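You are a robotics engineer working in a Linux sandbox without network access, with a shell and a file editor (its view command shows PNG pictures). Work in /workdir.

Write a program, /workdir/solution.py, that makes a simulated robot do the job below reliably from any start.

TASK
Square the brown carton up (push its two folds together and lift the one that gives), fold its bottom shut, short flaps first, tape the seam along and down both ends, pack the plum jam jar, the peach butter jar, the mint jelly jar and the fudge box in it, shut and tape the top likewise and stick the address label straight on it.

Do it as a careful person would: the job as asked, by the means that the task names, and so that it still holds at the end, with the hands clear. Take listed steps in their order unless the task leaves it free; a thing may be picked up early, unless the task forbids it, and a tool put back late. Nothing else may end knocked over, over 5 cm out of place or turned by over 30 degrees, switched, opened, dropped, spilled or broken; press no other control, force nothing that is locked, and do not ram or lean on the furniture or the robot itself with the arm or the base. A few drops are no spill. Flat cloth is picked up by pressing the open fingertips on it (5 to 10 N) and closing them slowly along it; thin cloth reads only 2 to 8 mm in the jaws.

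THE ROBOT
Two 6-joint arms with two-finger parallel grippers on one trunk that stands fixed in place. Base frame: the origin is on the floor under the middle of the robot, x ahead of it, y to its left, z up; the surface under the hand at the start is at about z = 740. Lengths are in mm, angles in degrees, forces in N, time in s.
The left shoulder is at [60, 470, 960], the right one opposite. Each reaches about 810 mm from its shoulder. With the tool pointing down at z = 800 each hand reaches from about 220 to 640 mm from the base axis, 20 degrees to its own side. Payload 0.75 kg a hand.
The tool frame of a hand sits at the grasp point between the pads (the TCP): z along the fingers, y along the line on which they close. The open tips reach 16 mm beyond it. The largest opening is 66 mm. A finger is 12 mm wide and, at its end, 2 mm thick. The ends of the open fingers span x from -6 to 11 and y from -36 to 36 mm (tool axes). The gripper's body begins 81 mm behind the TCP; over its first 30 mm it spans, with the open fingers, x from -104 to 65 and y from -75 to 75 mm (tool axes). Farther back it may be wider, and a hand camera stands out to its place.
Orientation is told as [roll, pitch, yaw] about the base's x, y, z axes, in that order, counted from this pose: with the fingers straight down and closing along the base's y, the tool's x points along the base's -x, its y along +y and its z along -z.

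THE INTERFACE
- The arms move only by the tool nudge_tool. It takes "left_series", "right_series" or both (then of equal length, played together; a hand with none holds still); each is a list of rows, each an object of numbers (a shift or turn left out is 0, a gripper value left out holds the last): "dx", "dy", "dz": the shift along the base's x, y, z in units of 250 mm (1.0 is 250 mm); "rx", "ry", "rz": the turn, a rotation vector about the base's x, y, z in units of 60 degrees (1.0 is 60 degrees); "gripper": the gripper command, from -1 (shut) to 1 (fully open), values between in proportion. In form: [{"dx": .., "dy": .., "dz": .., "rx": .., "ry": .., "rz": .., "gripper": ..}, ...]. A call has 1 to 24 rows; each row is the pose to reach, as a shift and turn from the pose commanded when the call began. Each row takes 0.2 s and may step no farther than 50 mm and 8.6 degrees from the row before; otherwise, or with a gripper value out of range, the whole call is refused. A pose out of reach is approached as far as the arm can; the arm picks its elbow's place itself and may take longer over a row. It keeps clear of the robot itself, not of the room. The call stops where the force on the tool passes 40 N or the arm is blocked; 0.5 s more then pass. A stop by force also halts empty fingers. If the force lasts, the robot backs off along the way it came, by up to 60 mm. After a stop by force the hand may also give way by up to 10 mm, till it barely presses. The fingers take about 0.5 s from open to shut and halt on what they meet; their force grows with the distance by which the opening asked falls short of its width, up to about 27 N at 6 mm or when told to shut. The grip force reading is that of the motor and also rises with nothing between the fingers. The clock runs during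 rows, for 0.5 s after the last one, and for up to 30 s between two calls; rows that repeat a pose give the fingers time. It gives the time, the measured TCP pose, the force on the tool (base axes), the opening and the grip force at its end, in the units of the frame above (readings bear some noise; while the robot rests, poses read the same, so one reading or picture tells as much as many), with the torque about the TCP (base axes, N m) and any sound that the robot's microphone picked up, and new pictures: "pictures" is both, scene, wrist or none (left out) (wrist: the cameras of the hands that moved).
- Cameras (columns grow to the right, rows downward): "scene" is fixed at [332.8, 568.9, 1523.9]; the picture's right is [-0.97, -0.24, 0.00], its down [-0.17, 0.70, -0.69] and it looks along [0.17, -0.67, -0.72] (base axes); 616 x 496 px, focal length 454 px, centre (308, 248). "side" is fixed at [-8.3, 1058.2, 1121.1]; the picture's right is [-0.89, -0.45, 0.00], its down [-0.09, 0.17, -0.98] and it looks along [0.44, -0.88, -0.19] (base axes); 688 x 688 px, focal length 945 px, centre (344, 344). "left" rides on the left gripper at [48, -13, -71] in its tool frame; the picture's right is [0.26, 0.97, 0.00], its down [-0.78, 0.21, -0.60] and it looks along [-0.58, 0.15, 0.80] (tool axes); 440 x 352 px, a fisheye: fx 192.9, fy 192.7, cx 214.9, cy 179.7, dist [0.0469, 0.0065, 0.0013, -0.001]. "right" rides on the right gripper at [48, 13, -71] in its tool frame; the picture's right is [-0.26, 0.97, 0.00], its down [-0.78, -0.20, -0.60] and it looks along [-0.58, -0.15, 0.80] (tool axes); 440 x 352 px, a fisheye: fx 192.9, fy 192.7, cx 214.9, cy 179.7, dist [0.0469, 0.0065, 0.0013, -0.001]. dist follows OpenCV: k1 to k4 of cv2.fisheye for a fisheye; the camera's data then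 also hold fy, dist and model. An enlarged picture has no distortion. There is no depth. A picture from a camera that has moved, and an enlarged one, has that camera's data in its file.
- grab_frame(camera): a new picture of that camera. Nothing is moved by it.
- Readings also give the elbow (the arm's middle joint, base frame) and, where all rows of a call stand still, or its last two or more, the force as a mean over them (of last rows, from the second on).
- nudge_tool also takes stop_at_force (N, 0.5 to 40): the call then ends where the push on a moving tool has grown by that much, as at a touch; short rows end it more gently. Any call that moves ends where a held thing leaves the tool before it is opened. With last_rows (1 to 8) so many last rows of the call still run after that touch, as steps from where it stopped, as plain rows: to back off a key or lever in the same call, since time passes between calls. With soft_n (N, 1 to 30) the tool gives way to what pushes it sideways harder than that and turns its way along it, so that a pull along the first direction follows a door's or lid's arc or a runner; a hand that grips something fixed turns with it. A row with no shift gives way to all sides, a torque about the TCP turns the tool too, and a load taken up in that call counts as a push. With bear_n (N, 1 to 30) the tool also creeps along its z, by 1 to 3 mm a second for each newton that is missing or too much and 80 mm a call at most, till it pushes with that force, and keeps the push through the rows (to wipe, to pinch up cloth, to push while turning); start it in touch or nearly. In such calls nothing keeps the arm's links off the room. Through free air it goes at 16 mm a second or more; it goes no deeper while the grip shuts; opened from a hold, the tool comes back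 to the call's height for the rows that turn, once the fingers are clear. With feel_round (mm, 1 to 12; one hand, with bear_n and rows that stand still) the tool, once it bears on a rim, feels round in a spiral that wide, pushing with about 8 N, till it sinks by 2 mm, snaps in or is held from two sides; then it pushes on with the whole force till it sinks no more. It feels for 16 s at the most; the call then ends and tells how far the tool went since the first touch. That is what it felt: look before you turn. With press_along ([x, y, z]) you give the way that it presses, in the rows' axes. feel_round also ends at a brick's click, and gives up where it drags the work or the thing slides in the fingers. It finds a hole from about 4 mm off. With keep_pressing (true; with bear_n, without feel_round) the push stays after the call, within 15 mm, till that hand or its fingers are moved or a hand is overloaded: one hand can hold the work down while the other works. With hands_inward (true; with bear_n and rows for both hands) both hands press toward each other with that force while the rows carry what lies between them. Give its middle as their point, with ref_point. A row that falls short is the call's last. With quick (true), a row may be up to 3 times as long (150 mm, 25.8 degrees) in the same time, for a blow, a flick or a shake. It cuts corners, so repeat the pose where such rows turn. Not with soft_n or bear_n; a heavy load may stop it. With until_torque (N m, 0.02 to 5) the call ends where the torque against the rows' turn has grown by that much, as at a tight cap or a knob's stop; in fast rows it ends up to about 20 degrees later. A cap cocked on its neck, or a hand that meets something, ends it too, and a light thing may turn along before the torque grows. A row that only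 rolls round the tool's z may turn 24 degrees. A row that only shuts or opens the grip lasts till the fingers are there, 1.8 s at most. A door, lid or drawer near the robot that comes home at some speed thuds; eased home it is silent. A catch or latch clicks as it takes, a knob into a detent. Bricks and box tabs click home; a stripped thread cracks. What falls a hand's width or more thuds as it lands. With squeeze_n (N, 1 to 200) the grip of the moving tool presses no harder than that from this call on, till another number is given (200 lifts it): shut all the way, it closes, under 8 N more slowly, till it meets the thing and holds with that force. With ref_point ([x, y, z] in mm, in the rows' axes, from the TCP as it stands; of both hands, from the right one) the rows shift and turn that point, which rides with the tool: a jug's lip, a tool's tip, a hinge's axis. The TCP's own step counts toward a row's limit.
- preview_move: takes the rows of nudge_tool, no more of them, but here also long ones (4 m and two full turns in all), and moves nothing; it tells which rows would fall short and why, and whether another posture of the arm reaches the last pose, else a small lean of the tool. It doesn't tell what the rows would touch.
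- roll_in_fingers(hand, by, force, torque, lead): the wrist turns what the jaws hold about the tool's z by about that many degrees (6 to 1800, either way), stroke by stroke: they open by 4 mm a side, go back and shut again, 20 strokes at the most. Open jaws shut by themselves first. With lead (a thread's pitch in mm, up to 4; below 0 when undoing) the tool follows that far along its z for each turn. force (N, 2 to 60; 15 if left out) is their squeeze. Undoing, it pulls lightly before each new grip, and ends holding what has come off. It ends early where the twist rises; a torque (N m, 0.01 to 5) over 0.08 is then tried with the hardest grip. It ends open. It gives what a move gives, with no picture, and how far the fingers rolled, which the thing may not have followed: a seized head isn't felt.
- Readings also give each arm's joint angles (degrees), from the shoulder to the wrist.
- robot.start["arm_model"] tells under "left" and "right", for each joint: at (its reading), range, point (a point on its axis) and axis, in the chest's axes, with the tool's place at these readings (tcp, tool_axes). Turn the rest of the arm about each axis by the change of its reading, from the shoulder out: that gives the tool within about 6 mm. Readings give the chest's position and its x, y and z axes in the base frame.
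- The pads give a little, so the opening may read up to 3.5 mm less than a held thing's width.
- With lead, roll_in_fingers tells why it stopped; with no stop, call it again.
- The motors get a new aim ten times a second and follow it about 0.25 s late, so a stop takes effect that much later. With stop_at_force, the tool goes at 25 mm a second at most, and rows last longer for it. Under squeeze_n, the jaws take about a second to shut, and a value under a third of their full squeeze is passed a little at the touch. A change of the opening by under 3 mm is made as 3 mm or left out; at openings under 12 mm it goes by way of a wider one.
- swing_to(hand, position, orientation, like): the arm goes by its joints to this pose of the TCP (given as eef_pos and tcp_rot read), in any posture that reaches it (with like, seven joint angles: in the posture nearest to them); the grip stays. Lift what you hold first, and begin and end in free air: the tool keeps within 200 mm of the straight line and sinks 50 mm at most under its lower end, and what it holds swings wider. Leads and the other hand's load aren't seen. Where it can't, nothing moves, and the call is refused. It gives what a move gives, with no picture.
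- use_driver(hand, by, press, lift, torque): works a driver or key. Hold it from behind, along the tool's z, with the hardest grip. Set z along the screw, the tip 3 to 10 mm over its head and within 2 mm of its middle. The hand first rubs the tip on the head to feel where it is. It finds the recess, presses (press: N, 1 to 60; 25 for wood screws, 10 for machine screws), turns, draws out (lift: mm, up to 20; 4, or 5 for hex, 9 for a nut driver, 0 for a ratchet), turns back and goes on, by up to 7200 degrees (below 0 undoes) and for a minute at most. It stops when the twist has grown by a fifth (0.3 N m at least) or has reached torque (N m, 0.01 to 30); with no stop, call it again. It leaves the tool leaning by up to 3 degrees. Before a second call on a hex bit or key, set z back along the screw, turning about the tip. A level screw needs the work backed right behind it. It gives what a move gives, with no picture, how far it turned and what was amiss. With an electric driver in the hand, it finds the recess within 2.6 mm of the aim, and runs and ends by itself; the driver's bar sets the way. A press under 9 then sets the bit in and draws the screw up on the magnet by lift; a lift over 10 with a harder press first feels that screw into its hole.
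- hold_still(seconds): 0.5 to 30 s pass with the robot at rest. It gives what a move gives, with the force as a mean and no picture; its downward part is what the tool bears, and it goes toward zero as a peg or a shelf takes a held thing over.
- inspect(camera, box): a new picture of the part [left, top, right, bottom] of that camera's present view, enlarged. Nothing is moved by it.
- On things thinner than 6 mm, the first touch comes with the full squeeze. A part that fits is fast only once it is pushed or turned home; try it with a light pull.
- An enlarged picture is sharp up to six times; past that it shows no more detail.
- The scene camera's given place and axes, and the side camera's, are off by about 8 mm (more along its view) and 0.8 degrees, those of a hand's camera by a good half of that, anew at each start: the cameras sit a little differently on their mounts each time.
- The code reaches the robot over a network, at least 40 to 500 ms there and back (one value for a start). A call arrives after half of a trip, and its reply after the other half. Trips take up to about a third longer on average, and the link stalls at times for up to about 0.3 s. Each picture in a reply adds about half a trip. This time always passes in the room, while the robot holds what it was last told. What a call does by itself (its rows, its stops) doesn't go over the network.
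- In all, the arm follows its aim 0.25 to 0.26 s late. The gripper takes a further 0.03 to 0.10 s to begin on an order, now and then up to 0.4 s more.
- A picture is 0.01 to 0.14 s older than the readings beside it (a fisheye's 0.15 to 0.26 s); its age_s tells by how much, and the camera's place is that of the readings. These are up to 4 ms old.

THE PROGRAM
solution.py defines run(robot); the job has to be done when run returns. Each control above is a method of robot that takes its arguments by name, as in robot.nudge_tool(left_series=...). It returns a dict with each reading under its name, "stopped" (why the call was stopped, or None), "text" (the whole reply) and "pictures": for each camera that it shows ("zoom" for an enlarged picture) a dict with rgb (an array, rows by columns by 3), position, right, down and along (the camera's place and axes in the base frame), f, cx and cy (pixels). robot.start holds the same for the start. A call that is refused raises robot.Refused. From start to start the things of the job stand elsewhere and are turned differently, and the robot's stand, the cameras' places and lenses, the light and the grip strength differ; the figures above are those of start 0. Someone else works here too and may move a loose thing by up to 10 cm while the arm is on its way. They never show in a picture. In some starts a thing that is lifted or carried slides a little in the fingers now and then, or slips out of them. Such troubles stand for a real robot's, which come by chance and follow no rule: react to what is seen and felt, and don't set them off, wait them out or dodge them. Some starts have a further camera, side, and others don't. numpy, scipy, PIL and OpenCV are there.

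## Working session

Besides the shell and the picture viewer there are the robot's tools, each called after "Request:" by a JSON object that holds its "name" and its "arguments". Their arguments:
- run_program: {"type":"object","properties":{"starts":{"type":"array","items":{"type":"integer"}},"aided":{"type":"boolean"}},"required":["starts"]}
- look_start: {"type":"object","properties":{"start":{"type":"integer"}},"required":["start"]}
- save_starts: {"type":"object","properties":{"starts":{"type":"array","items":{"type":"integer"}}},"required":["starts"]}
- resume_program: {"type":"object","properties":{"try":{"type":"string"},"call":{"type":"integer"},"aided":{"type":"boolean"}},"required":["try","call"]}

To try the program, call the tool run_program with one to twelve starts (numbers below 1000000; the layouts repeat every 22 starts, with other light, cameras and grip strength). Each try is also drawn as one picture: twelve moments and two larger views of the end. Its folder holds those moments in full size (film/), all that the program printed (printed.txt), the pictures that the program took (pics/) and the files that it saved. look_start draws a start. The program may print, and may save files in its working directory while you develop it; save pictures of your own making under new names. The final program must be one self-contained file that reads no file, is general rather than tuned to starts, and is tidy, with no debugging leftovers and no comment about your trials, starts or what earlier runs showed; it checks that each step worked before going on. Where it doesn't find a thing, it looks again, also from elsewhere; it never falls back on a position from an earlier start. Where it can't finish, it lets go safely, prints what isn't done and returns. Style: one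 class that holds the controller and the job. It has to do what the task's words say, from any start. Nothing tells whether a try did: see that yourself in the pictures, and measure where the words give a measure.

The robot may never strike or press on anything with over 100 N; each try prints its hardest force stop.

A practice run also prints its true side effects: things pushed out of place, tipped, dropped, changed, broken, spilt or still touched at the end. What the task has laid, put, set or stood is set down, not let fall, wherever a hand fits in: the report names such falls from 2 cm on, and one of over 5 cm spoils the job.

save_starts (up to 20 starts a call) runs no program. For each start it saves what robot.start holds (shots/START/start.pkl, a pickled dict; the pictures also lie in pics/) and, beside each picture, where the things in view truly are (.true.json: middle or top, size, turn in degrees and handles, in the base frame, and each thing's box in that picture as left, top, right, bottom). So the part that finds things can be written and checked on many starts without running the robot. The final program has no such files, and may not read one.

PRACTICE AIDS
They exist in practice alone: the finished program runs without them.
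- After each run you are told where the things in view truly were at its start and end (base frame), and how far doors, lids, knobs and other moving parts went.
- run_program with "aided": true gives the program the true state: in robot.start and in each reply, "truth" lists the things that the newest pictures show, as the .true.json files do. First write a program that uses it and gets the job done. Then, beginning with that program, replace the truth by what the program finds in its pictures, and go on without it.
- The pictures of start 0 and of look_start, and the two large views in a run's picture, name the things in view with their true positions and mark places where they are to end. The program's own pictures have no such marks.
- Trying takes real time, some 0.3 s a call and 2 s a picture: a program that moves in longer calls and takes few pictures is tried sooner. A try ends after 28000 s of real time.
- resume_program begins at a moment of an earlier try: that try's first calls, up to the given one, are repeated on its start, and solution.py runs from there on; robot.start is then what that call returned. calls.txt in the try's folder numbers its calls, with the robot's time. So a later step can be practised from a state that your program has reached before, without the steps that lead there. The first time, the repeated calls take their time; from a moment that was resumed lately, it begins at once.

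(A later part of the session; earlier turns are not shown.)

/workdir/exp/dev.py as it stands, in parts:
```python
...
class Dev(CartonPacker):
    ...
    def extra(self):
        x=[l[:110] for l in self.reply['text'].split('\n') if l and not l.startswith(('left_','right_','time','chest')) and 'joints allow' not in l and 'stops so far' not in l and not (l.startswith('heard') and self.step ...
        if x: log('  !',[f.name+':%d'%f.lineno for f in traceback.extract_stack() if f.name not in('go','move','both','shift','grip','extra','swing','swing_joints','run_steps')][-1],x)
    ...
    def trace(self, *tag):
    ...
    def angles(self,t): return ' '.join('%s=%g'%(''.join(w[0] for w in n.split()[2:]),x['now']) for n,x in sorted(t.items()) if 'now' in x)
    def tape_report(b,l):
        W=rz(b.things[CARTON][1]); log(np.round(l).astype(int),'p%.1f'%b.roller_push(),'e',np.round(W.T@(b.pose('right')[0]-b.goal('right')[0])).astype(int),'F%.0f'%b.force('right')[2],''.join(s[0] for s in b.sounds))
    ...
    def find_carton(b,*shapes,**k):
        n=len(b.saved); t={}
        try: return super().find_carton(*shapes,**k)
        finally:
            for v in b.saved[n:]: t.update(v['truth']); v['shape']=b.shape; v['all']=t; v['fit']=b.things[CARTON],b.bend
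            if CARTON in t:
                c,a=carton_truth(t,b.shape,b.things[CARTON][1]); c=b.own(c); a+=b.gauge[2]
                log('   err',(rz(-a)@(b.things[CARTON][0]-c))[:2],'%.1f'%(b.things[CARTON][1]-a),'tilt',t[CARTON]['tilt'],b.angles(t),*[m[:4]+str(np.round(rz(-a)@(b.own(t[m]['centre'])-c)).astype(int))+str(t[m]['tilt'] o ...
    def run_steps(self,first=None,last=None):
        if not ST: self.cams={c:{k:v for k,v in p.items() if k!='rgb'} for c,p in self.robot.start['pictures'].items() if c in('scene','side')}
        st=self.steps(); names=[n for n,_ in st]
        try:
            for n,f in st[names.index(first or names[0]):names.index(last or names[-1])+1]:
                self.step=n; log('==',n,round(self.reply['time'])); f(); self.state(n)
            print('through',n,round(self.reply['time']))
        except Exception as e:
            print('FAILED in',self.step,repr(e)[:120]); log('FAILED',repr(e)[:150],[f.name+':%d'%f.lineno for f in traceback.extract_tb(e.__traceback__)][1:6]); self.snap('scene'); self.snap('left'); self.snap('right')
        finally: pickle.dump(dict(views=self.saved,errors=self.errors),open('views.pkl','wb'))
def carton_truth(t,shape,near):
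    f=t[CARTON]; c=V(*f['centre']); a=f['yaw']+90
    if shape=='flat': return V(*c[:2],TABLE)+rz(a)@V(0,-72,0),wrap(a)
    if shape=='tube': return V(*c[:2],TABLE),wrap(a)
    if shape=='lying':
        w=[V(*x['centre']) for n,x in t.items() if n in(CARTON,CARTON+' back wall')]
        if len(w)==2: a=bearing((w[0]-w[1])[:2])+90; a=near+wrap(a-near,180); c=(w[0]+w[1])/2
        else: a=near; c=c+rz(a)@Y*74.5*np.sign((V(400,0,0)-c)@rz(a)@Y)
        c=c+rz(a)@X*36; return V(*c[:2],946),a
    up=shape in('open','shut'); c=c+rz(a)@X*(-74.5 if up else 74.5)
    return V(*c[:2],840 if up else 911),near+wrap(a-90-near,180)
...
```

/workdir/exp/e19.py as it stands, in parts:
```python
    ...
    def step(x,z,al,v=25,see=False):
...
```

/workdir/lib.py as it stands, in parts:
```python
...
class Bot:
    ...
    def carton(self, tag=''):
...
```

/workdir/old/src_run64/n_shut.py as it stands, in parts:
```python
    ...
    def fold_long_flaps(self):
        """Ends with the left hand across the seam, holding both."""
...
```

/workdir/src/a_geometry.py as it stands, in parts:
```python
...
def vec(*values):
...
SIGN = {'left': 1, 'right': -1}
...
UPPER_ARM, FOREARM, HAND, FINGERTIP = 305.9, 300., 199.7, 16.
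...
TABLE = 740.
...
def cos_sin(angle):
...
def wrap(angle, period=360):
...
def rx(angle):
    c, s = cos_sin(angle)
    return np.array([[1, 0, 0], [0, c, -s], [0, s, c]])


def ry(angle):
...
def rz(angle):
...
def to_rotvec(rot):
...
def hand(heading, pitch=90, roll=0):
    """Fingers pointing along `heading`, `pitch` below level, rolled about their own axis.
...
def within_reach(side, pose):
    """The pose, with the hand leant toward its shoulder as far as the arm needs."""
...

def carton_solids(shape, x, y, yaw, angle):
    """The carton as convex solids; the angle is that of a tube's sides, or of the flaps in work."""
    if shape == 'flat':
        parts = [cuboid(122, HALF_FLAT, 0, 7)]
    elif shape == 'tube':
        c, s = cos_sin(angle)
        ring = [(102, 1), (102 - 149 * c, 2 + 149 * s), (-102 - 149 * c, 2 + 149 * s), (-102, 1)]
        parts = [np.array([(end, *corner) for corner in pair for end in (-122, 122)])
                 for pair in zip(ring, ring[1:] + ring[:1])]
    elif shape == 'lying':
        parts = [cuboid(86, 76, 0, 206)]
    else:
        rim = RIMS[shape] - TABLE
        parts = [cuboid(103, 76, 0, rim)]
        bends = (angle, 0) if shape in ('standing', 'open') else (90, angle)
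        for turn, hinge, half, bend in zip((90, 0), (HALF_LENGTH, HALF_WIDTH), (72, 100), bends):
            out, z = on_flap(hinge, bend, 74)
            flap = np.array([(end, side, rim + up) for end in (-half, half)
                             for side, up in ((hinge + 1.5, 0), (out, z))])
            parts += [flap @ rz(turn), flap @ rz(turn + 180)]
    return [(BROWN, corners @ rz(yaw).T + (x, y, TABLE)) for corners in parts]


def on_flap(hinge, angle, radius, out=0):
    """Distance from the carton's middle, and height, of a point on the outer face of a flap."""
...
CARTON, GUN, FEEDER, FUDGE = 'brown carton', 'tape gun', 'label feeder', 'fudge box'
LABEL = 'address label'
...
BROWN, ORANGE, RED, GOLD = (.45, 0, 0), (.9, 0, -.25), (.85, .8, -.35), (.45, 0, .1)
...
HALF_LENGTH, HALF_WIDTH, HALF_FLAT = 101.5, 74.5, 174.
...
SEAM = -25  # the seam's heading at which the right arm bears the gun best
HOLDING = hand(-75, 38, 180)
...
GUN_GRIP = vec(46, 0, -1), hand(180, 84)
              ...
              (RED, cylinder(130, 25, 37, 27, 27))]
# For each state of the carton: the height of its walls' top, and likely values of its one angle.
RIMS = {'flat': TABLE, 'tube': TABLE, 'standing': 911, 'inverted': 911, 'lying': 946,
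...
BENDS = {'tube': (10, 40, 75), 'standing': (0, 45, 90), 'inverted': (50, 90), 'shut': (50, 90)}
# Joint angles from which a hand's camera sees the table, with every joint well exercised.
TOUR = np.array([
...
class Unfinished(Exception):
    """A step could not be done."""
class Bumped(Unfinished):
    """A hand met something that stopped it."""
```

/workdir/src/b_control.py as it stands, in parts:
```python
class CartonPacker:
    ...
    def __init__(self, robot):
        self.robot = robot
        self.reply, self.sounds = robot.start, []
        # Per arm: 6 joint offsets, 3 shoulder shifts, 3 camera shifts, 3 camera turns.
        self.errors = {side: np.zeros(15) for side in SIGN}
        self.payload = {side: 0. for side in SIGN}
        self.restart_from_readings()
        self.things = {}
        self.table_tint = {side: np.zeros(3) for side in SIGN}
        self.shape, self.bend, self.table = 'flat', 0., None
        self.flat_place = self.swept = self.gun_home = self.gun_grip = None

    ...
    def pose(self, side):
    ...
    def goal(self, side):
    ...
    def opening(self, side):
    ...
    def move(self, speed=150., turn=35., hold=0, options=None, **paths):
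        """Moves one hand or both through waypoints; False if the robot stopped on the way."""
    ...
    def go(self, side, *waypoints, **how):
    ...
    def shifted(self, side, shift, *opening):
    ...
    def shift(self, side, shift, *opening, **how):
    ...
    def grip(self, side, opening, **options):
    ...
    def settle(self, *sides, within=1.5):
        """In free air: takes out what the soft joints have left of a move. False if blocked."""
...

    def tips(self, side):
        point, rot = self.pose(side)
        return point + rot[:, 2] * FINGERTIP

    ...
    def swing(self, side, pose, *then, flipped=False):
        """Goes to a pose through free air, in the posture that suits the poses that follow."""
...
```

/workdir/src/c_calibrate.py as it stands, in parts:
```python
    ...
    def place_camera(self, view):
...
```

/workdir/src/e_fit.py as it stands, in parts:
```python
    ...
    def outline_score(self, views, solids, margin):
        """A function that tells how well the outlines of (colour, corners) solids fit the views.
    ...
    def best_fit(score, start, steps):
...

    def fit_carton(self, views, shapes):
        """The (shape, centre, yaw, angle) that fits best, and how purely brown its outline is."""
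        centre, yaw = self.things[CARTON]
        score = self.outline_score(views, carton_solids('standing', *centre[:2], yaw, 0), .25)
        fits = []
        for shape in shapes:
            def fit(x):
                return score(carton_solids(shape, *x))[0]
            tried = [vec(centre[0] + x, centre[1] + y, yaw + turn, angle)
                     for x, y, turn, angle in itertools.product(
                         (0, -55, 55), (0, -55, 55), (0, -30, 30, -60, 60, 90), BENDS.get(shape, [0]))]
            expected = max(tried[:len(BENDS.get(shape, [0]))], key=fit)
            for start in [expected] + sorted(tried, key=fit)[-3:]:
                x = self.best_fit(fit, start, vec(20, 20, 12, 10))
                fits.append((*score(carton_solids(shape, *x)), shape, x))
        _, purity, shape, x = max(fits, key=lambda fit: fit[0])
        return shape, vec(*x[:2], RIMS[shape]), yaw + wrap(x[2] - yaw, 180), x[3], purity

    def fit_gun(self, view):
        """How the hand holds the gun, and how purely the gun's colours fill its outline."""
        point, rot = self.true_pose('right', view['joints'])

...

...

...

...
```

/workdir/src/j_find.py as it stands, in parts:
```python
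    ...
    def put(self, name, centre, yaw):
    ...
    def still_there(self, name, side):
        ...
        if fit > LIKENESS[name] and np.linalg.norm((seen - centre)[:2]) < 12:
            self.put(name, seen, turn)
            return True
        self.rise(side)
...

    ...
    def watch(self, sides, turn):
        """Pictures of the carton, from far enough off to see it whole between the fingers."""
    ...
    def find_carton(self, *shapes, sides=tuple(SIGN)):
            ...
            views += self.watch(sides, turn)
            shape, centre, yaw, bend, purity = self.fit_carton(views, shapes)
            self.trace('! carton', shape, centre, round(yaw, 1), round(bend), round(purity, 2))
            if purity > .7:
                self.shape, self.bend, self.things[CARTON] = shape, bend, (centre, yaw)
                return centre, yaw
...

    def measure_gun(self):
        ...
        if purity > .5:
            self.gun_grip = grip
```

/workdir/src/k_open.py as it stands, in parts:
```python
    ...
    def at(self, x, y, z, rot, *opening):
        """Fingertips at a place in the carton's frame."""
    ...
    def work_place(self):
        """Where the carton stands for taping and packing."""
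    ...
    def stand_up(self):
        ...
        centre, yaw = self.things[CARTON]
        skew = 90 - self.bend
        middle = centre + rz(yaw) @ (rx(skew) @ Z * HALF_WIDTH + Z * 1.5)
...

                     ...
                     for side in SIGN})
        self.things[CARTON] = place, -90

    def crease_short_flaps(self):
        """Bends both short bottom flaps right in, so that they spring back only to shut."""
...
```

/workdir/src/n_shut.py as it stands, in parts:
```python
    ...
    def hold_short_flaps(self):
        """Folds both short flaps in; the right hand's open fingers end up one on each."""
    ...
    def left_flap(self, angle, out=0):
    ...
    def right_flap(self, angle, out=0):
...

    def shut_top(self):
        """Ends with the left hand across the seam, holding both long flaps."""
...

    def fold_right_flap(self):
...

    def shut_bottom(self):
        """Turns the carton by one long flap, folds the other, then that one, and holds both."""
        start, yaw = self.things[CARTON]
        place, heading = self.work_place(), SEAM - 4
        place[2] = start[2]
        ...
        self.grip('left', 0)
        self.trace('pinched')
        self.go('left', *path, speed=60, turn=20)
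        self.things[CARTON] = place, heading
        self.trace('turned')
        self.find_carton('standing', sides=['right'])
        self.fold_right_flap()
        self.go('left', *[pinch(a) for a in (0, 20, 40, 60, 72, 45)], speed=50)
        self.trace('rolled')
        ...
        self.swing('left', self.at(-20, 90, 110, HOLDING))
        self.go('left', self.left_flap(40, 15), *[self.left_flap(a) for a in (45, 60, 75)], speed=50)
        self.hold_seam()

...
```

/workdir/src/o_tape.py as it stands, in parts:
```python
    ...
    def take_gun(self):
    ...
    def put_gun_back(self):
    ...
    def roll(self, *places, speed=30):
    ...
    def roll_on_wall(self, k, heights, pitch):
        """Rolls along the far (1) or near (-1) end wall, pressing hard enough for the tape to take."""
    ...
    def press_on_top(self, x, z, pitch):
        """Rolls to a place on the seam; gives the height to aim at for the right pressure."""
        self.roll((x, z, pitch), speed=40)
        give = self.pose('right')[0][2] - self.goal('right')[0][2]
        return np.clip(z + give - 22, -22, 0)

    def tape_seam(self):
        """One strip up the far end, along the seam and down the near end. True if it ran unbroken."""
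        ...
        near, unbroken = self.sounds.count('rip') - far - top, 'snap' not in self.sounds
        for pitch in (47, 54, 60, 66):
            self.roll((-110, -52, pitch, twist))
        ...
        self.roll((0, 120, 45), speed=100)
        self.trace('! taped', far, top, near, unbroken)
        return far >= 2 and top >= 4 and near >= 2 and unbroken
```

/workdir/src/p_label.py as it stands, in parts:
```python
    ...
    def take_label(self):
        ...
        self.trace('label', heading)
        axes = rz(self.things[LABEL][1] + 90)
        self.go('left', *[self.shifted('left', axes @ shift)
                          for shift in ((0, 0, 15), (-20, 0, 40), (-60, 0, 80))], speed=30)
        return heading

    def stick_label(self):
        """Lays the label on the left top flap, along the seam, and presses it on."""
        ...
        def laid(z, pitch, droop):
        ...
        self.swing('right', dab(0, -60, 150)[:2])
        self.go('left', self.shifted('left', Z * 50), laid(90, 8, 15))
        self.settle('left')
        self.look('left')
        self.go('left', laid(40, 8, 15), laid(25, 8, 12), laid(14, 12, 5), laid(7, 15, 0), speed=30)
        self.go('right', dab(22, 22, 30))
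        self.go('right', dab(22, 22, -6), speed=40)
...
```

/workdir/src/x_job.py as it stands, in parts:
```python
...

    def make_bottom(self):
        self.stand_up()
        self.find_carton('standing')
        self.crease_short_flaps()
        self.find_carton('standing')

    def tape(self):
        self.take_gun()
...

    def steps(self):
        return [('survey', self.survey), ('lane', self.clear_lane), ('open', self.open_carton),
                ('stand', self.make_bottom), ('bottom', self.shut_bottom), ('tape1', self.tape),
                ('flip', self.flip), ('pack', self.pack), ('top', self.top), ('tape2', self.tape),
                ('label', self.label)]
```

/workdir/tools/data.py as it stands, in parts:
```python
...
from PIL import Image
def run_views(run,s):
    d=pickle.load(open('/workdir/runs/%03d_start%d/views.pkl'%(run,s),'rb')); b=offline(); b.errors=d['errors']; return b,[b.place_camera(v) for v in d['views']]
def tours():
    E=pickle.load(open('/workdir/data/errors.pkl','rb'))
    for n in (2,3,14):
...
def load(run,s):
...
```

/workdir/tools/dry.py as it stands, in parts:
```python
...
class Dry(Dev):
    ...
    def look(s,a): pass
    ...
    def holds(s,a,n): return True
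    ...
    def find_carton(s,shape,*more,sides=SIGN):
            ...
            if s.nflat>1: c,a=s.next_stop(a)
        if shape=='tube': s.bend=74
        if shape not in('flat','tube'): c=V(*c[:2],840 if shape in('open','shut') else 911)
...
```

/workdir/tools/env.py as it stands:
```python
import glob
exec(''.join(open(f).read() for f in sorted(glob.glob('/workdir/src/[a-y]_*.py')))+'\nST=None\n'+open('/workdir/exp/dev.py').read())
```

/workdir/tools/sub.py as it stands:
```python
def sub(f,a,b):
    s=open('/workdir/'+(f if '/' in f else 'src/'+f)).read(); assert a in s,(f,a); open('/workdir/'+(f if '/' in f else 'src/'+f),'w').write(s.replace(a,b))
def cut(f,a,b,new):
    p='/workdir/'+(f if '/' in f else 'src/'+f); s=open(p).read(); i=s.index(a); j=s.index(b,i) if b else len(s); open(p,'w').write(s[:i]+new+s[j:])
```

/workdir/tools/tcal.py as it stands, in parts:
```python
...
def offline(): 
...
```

```bash
cd /workdir && cat > /tmp/e.py <<'E'
exec(open('/workdir/tools/sub.py').read())
# --- carton model: two angles
cut('a_geometry.py','def carton_solids','    if shape == \'flat\':','''def carton_solids(shape, x, y, yaw, *bends):
    """The carton as convex solids, bent at a tube's sides, at its short flaps or at each long one."""
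''')
sub('a_geometry.py','c, s = cos_sin(angle)\n        ring','c, s = cos_sin(*bends)\n        ring')
cut('a_geometry.py',"        bends = (angle, 0) if shape","    return [(BROWN, corners @","""        short, left, right = (*bends, 0, 0) if shape in ('standing', 'open') else (90, *bends)
        for turn, hinge, half, bend in ((0, HALF_WIDTH, 100, left), (180, HALF_WIDTH, 100, right),
                                        (90, HALF_LENGTH, 72, short), (270, HALF_LENGTH, 72, short)):
            out, z = on_flap(hinge, min(bend, 90), 74)
            parts.append(np.array([(end, side, rim + up) for end in (-half, half)
                                   for side, up in ((hinge + 1.5, 0), (out, z))]) @ rz(turn).T)
""")
cut('a_geometry.py',"# For each state","# Joint angles from","""# For each shape of the carton: the height of its walls' top, and likely values of its bends.
RIMS = {'flat': TABLE, 'tube': TABLE, 'standing': 911, 'inverted': 911, 'lying': 946,
        'open': 840, 'shut': 840}
BENDS = {'flat': [()], 'tube': [(10,), (40,), (75,)], 'lying': [()],
         **dict.fromkeys(('standing', 'open'), [(0,), (45,), (85,)]),
         **dict.fromkeys(('inverted', 'shut'), [(85, 85), (50, 50), (50, 0), (0, 50)])}
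""")
cut('e_fit.py','    def fit_carton','    def fit_gun','''    def fit_carton(self, views, shapes):
        """The (shape, centre, yaw, bends) that fits best, and how purely brown its outline is."""
        centre, yaw = self.things[CARTON]
        score = self.outline_score(views, carton_solids('standing', *centre[:2], yaw, 0), .25)
        fits = []
        for shape in shapes:
            def fit(x):
                return score(carton_solids(shape, *x))[0]
            tried = [vec(centre[0] + x, centre[1] + y, yaw + turn, *bends)
                     for x, y, turn, bends in itertools.product(
                         (0, -55, 55), (0, -55, 55), (0, -30, 30, -60, 60, 90), BENDS[shape])]
            expected = max(tried[:len(BENDS[shape])], key=fit)
            for start in [expected] + sorted(tried, key=fit)[-3:]:
                x = self.best_fit(fit, start, vec(20, 20, 12, -12, -12)[:len(start)])
                fits.append((*score(carton_solids(shape, *x)), shape, x))
        _, purity, shape, x = max(fits, key=lambda fit: fit[0])
        turned = abs(wrap(x[2] - yaw)) > 90
        bends = x[3:][::-1] if turned else x[3:]
        return shape, vec(*x[:2], RIMS[shape]), yaw + wrap(x[2] - yaw, 180), bends, purity

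''')
sub('j_find.py','centre, yaw, bend, purity','centre, yaw, bends, purity')
sub('j_find.py','round(bend), round','bends.round(), round')
sub('j_find.py','self.shape, self.bend, self.things[CARTON] = shape, bend,','self.shape, self.bends, self.things[CARTON] = shape, bends,')
sub('b_control.py',"self.shape, self.bend, self.table = 'flat', 0., None","self.shape, self.bends, self.table = 'flat', (), None")
sub('k_open.py','90 - self.bend','90 - self.bends[0]')
sub('exp/dev.py','b.bend\n','b.bends\n'); sub('tools/dry.py','s.bend=74','s.bends=(74,)')
sub('j_find.py','''            self.gun_grip = grip''','''            pivot = to_rotvec(grip[1] @ GUN_GRIP[1].T)[1]
            self.gun_grip = grip[0] * (1, 0, 1), ry(pivot) @ GUN_GRIP[1]''')
sub('j_find.py','''            self.put(name, seen, turn)
            return True''','''            if self.pose(side)[0][2] > seen[2] + 90:
                self.put(name, seen, turn)
            return True''')
sub('j_find.py','if purity > .7:','if purity > .6:')
# --- pressing
sub('b_control.py','    def tips(self, side):','''    def give(self, side):
        """How far a hand stands above its goal: the harder it presses, the farther."""
        return self.pose(side)[0][2] - self.goal(side)[0][2]

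    def tips(self, side):''')
cut('n_shut.py','    def shut_top(self)','    def shut_bottom','''    def fold_long_flaps(self, *sides):
        """Pushes the long flaps on these sides down. True if the hands then rest on the top."""
        flaps = {side: self.left_flap if side == 'left' else self.right_flap for side in sides}
        for side, flap in flaps.items():
            point, rot, _ = flap(0, 25)
            self.swing(side, within_reach(side, (point + Z * 70, rot)))
            self.go(side, flap(0, 25))
        self.settle(*sides)
        self.move(**{side: [flap(a) for a in (0, 15, 30, 45, 60, 75, 90, 112 if side == 'left' else 105)]
                     for side, flap in flaps.items()}, speed=50)
        self.trace('folded', *sides)
        return all(4 < self.give(side) < 32 for side in sides)

    def hold_seam(self):
        """The left hand goes from its flap across the seam and holds both; the right lets go."""
        self.go('left', self.left_flap(75), self.at(-20, 0, 22, HOLDING), self.at(-20, -17, 12, HOLDING),
                self.at(-20, -17, -20, HOLDING), speed=50)
        self.go('right', self.right_flap(80, 20), self.at(-62, -120, 100, hand(108, 50, 180), 50))
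        self.trace('hold')
        self.find_carton('inverted' if self.things[CARTON][0][2] > 900 else 'shut', sides=['right'])
        return 10 < self.give('left') < 33 and self.bends[1] > 45

    def shut_top(self):
        """Ends with the left hand across the seam, holding both long flaps. False if that fails."""
        if self.shape == 'open' or self.bends[0] < 25:
            self.hold_short_flaps()
            shut = self.fold_long_flaps('left')
            self.shift('right', Z * 100)
        else:
            shut = self.fold_long_flaps('left')
        return shut and self.fold_long_flaps('right') and self.hold_seam()

''')
cut('n_shut.py',"        start, yaw = self.things[CARTON]\n        place, heading","        place, heading = self.work_place(), SEAM - 4","""        if self.shape == 'inverted' and self.bends[0] > 25:
            return self.fold_long_flaps(*SIGN) and self.hold_seam()
        start, yaw = self.things[CARTON]
""")
sub('n_shut.py',"""        self.find_carton('standing', sides=['right'])
        self.fold_right_flap()
""","""        self.find_carton(self.shape, sides=['right'])
        if not self.fold_long_flaps('right'):
            return False
""")
sub('n_shut.py',"""*[self.left_flap(a) for a in (45, 60, 75)], speed=50)
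        self.hold_seam()""","""self.left_flap(45), self.left_flap(60), speed=50)
        return self.hold_seam()""")
sub('n_shut.py',"""        self.trace('pinched')
        self.go('left', *path""","""        self.trace('pinched')
        if self.opening('left') < 1:
            return False
        self.go('left', *path""")
# --- taping
sub('o_tape.py','''        give = self.pose('right')[0][2] - self.goal('right')[0][2]
        return np.clip(z + give - 22, -22, 0)''','''        return np.clip(z + self.give('right') - 22, -22, 0)''')
cut('o_tape.py','    def tape_seam','        for pitch in (47','''    def laid(self):
        """The stretches of tape that were heard to come off the roll since it last parted."""
        return ' '.join(self.sounds).split('snap')[-1].count('rip')

    def start_strip(self):
        """Lays the tape up the far end and round onto the top. Gives the height to go on at."""
        for _ in range(3):
            self.roll((150, 55, 84), speed=80)
            self.measure_gun()
            self.roll((145, -45, 84), speed=80)
            self.settle('right', within=3)
            self.sounds = []
            self.roll_on_wall(1, (-45, -32, -20, -6), 84)
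            far = self.laid()
            self.roll((116, -6, 84))
            self.measure_gun()
            self.roll((116, 26, 86))
            self.settle('right', within=6)
            if far >= 2:
                self.roll((92, 24, 88))
                z = self.press_on_top(84, 4, 88)
                z = self.press_on_top(76, z, 88)
                z = self.press_on_top(55, z, 88)
                if self.laid() > far:
                    return z
                self.roll((55, 55, 86))
        raise Bumped('the tape would not take')

    def tape_seam(self):
        """One strip up the far end, along the seam and down the near end. True if it ran unbroken."""
        self.roll((160, 100, 50), (155, 80, 68), speed=120)
        z = self.start_strip()
        begun = self.laid()
        self.go('left', self.shifted('left', Z * 55), self.at(-20, 50, 40, HOLDING),
                self.at(-20, 50, -20, HOLDING), speed=60)
        self.trace('hold')
        self.sounds = []
        z = self.press_on_top(-20, z, 86)
        z = self.press_on_top(-75, z, 84)
        self.roll((-100, z, 82), (-128, z + 5, 78))
        top = self.laid()
        self.roll((-132, -14, 40))
        self.measure_gun()
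        self.roll((-132, -14, 40))
        self.settle('right', within=3)
        twist = self.roll_on_wall(-1, (-14, -32, -52), 40)
        whole = ' '.join(self.sounds).split('snap')[0].count('rip')
''')
sub('o_tape.py',"""        self.trace('! taped', far, top, near, unbroken)
        return far >= 2 and top >= 4 and near >= 2 and unbroken""","""        self.trace('! taped', begun, top, whole)
        return top >= 3 and whole >= top + 2""")
cut('x_job.py','    def tape(self)','    def steps','''    def seal(self, shapes, shut):
        """Shuts one end of the carton and tapes it, and does so again until the tape holds."""
        for _ in range(5):
            self.find_carton(*shapes)
            if not shut():
                self.back_off()
                continue
            self.take_gun()
            unbroken = self.tape_seam()
            if self.shape == 'shut':
                self.things[GUN] = self.gun_home
            self.put_gun_back()
            self.find_carton(self.shape)
            if unbroken and min(self.bends) > 60:
                return
        raise Unfinished('the flaps would not stay shut')

    def back_off(self):
        """Opens both hands a little and takes them up, clear of the carton."""
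        self.move(**{side: [self.shifted(side, 0, self.opening(side) + 14)] for side in SIGN}, hold=2)
        self.move(**{side: [within_reach(side, self.shifted(side, shift)) for shift in (
            Z * 25 - 30 * self.goal(side)[1][:, 2],
            Y * SIGN[side] * 50 + Z * max(50, 1010 - self.goal(side)[0][2]))] for side in SIGN}, speed=80)

    def seal_bottom(self):
        self.seal(('standing', 'inverted'), self.shut_bottom)

    def seal_top(self):
        self.seal(('open', 'shut'), self.shut_top)

    def label(self):
        self.stick_label()
        self.watch(SIGN, 0)

''')
cut('x_job.py',"                ('stand'","                ('label'","""                ('stand', self.make_bottom), ('bottom', self.seal_bottom), ('flip', self.flip),
                ('pack', self.pack), ('top', self.seal_top),
""")
sub('x_job.py',"""        self.crease_short_flaps()
        self.find_carton('standing')
""","""        self.crease_short_flaps()
""")
sub('exp/dev.py',"self.step.startswith('tape')","self.payload['right']>.4")
sub('exp/dev.py',"        finally: pickle.dump(dict(views=self.saved,errors=self.errors),open('views.pkl','wb'))","""        finally:
            for i in range(0,len(self.saved),60): pickle.dump(dict(views=self.saved[i:i+60],errors=self.errors,tint=self.table_tint,gauge=self.gauge),open('views%s.pkl'%(i//60 or ''),'wb'))""")
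cut('tools/data.py','def run_views','def tours','''def run_views(run,s):
    ds=[pickle.load(open(f,'rb')) for f in sorted(glob.glob('/workdir/runs/%03d_start%d/views*.pkl'%(run,s)))]; b=offline(); b.errors=ds[0]['errors']; b.table_tint=ds[0].get('tint'); b.gauge=ds[0].get('gauge')
    return b,[b.place_camera(v) for d in ds for v in d['views']]
''')
sub('tools/dry.py',"    def tape_report","    def give(s,a): return 15\n    def laid(s): s.nl=getattr(s,'nl',0)+3; return s.nl\n    def tape_seam(s): Dev.tape_seam(s); return True\n    def tape_report")
sub('tools/dry.py',"        if shape=='tube'","        s.bends=(90,90)\n        if shape=='tube'")
E
python3 /tmp/e.py; python3 tools/dry.py 1 5; du -sh runs; df -h . | tail -1
```

```text
1 gap 518 tour/l:base; tour/r:base; via:stand_up; via:stand_up; via:shut_bott; via:shut_bott; via:tip_over; via:tip_over; via:fold_long
5 gap 518 tour/l:base; tour/r:base; via:stand_up; via:stand_up; via:shut_bott; via:shut_bott; shut_bottom/l:base; via:come_to; via:tip_over; via:tip_over; via:fold_long
772M	runs
/dev/vda        252G  2.4G   79G   3% /
```

```bash
cd /workdir && cat > /tmp/e.py <<'E'
exec(open('/workdir/tools/sub.py').read())
cut('p_label.py',"        axes = rz(self.things[LABEL][1] + 90)\n        self.go('left', *[self.shifted","        return heading","""        point, rot = self.goal('left')
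        room = np.clip((point - rot[:, 2] * HAND)[0] - 235, 0, 60)
        back = rz(self.things.pop(LABEL)[1]) @ -Y * room
        self.go('left', *[self.shifted('left', back * part + Z * up)
                          for part, up in ((0, 15), (.35, 40), (1, 80), (1, 130))], speed=30)
""")
sub('p_label.py',"self.go('left', self.shifted('left', Z * 50), laid(90, 8, 15))","self.go('left', laid(105, 8, 15))")
sub('p_label.py',"        self.look('left')\n","        self.look('left')\n        self.look('right')\n")
sub('n_shut.py',"""        start, yaw = self.things[CARTON]
        place, heading""","""        if self.shape == 'standing' and self.bends[0] < 55:
            self.crease_short_flaps()
            self.find_carton('standing')
        start, yaw = self.things[CARTON]
        place, heading""")
cut('x_job.py','    def make_bottom','    def seal(','')
sub('x_job.py','self.make_bottom','self.stand_up')
sub('k_open.py',"self.things[CARTON] = place, -90","self.shape, self.things[CARTON] = 'standing', (place, -90)")
sub('tools/dry.py',"s.bends=(90,90)","s.bends=(90*(s.shape!='standing'),90)")
E
python3 /tmp/e.py; python3 tools/dry.py 3 4 6 11 14 15 17 18 | sed 's/via:[a-z_]*;*//g; s/tour.[lr]:base;//g' | tr -s ' '; ./mk Dev survey label
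```

```text
3 gap 527 take_label/l:platform
4 gap 524 stick_label/l:hit label L1650
6 gap 518 come_to/l:platform; pick/l:platform; turnbox; 
11 gap 422 widen_gap/r:hit tape L1484; let_go/r:hit tape L1199; turnbox; tape_seam/l:hit label L1571; stick_label/l:hit label L1650
14 gap 427 widen_gap/r:hit tape L1484; let_go/r:hit tape L1199; line_up_flat/l:hit label L977; tape_seam/l:hit label L1571; take_label/l:base; take_label/l:platform; stick_label/l:hit label L1650
15 gap 526 awkward peac; tape_seam/l:hit label L1571; take_label/l:platform; stick_label/l:hit label L1650
17 gap 513 stick_label/l:hit label L1650
18 gap 462 tip_over/l:limit1; tape_seam/l:hit label L1571
```

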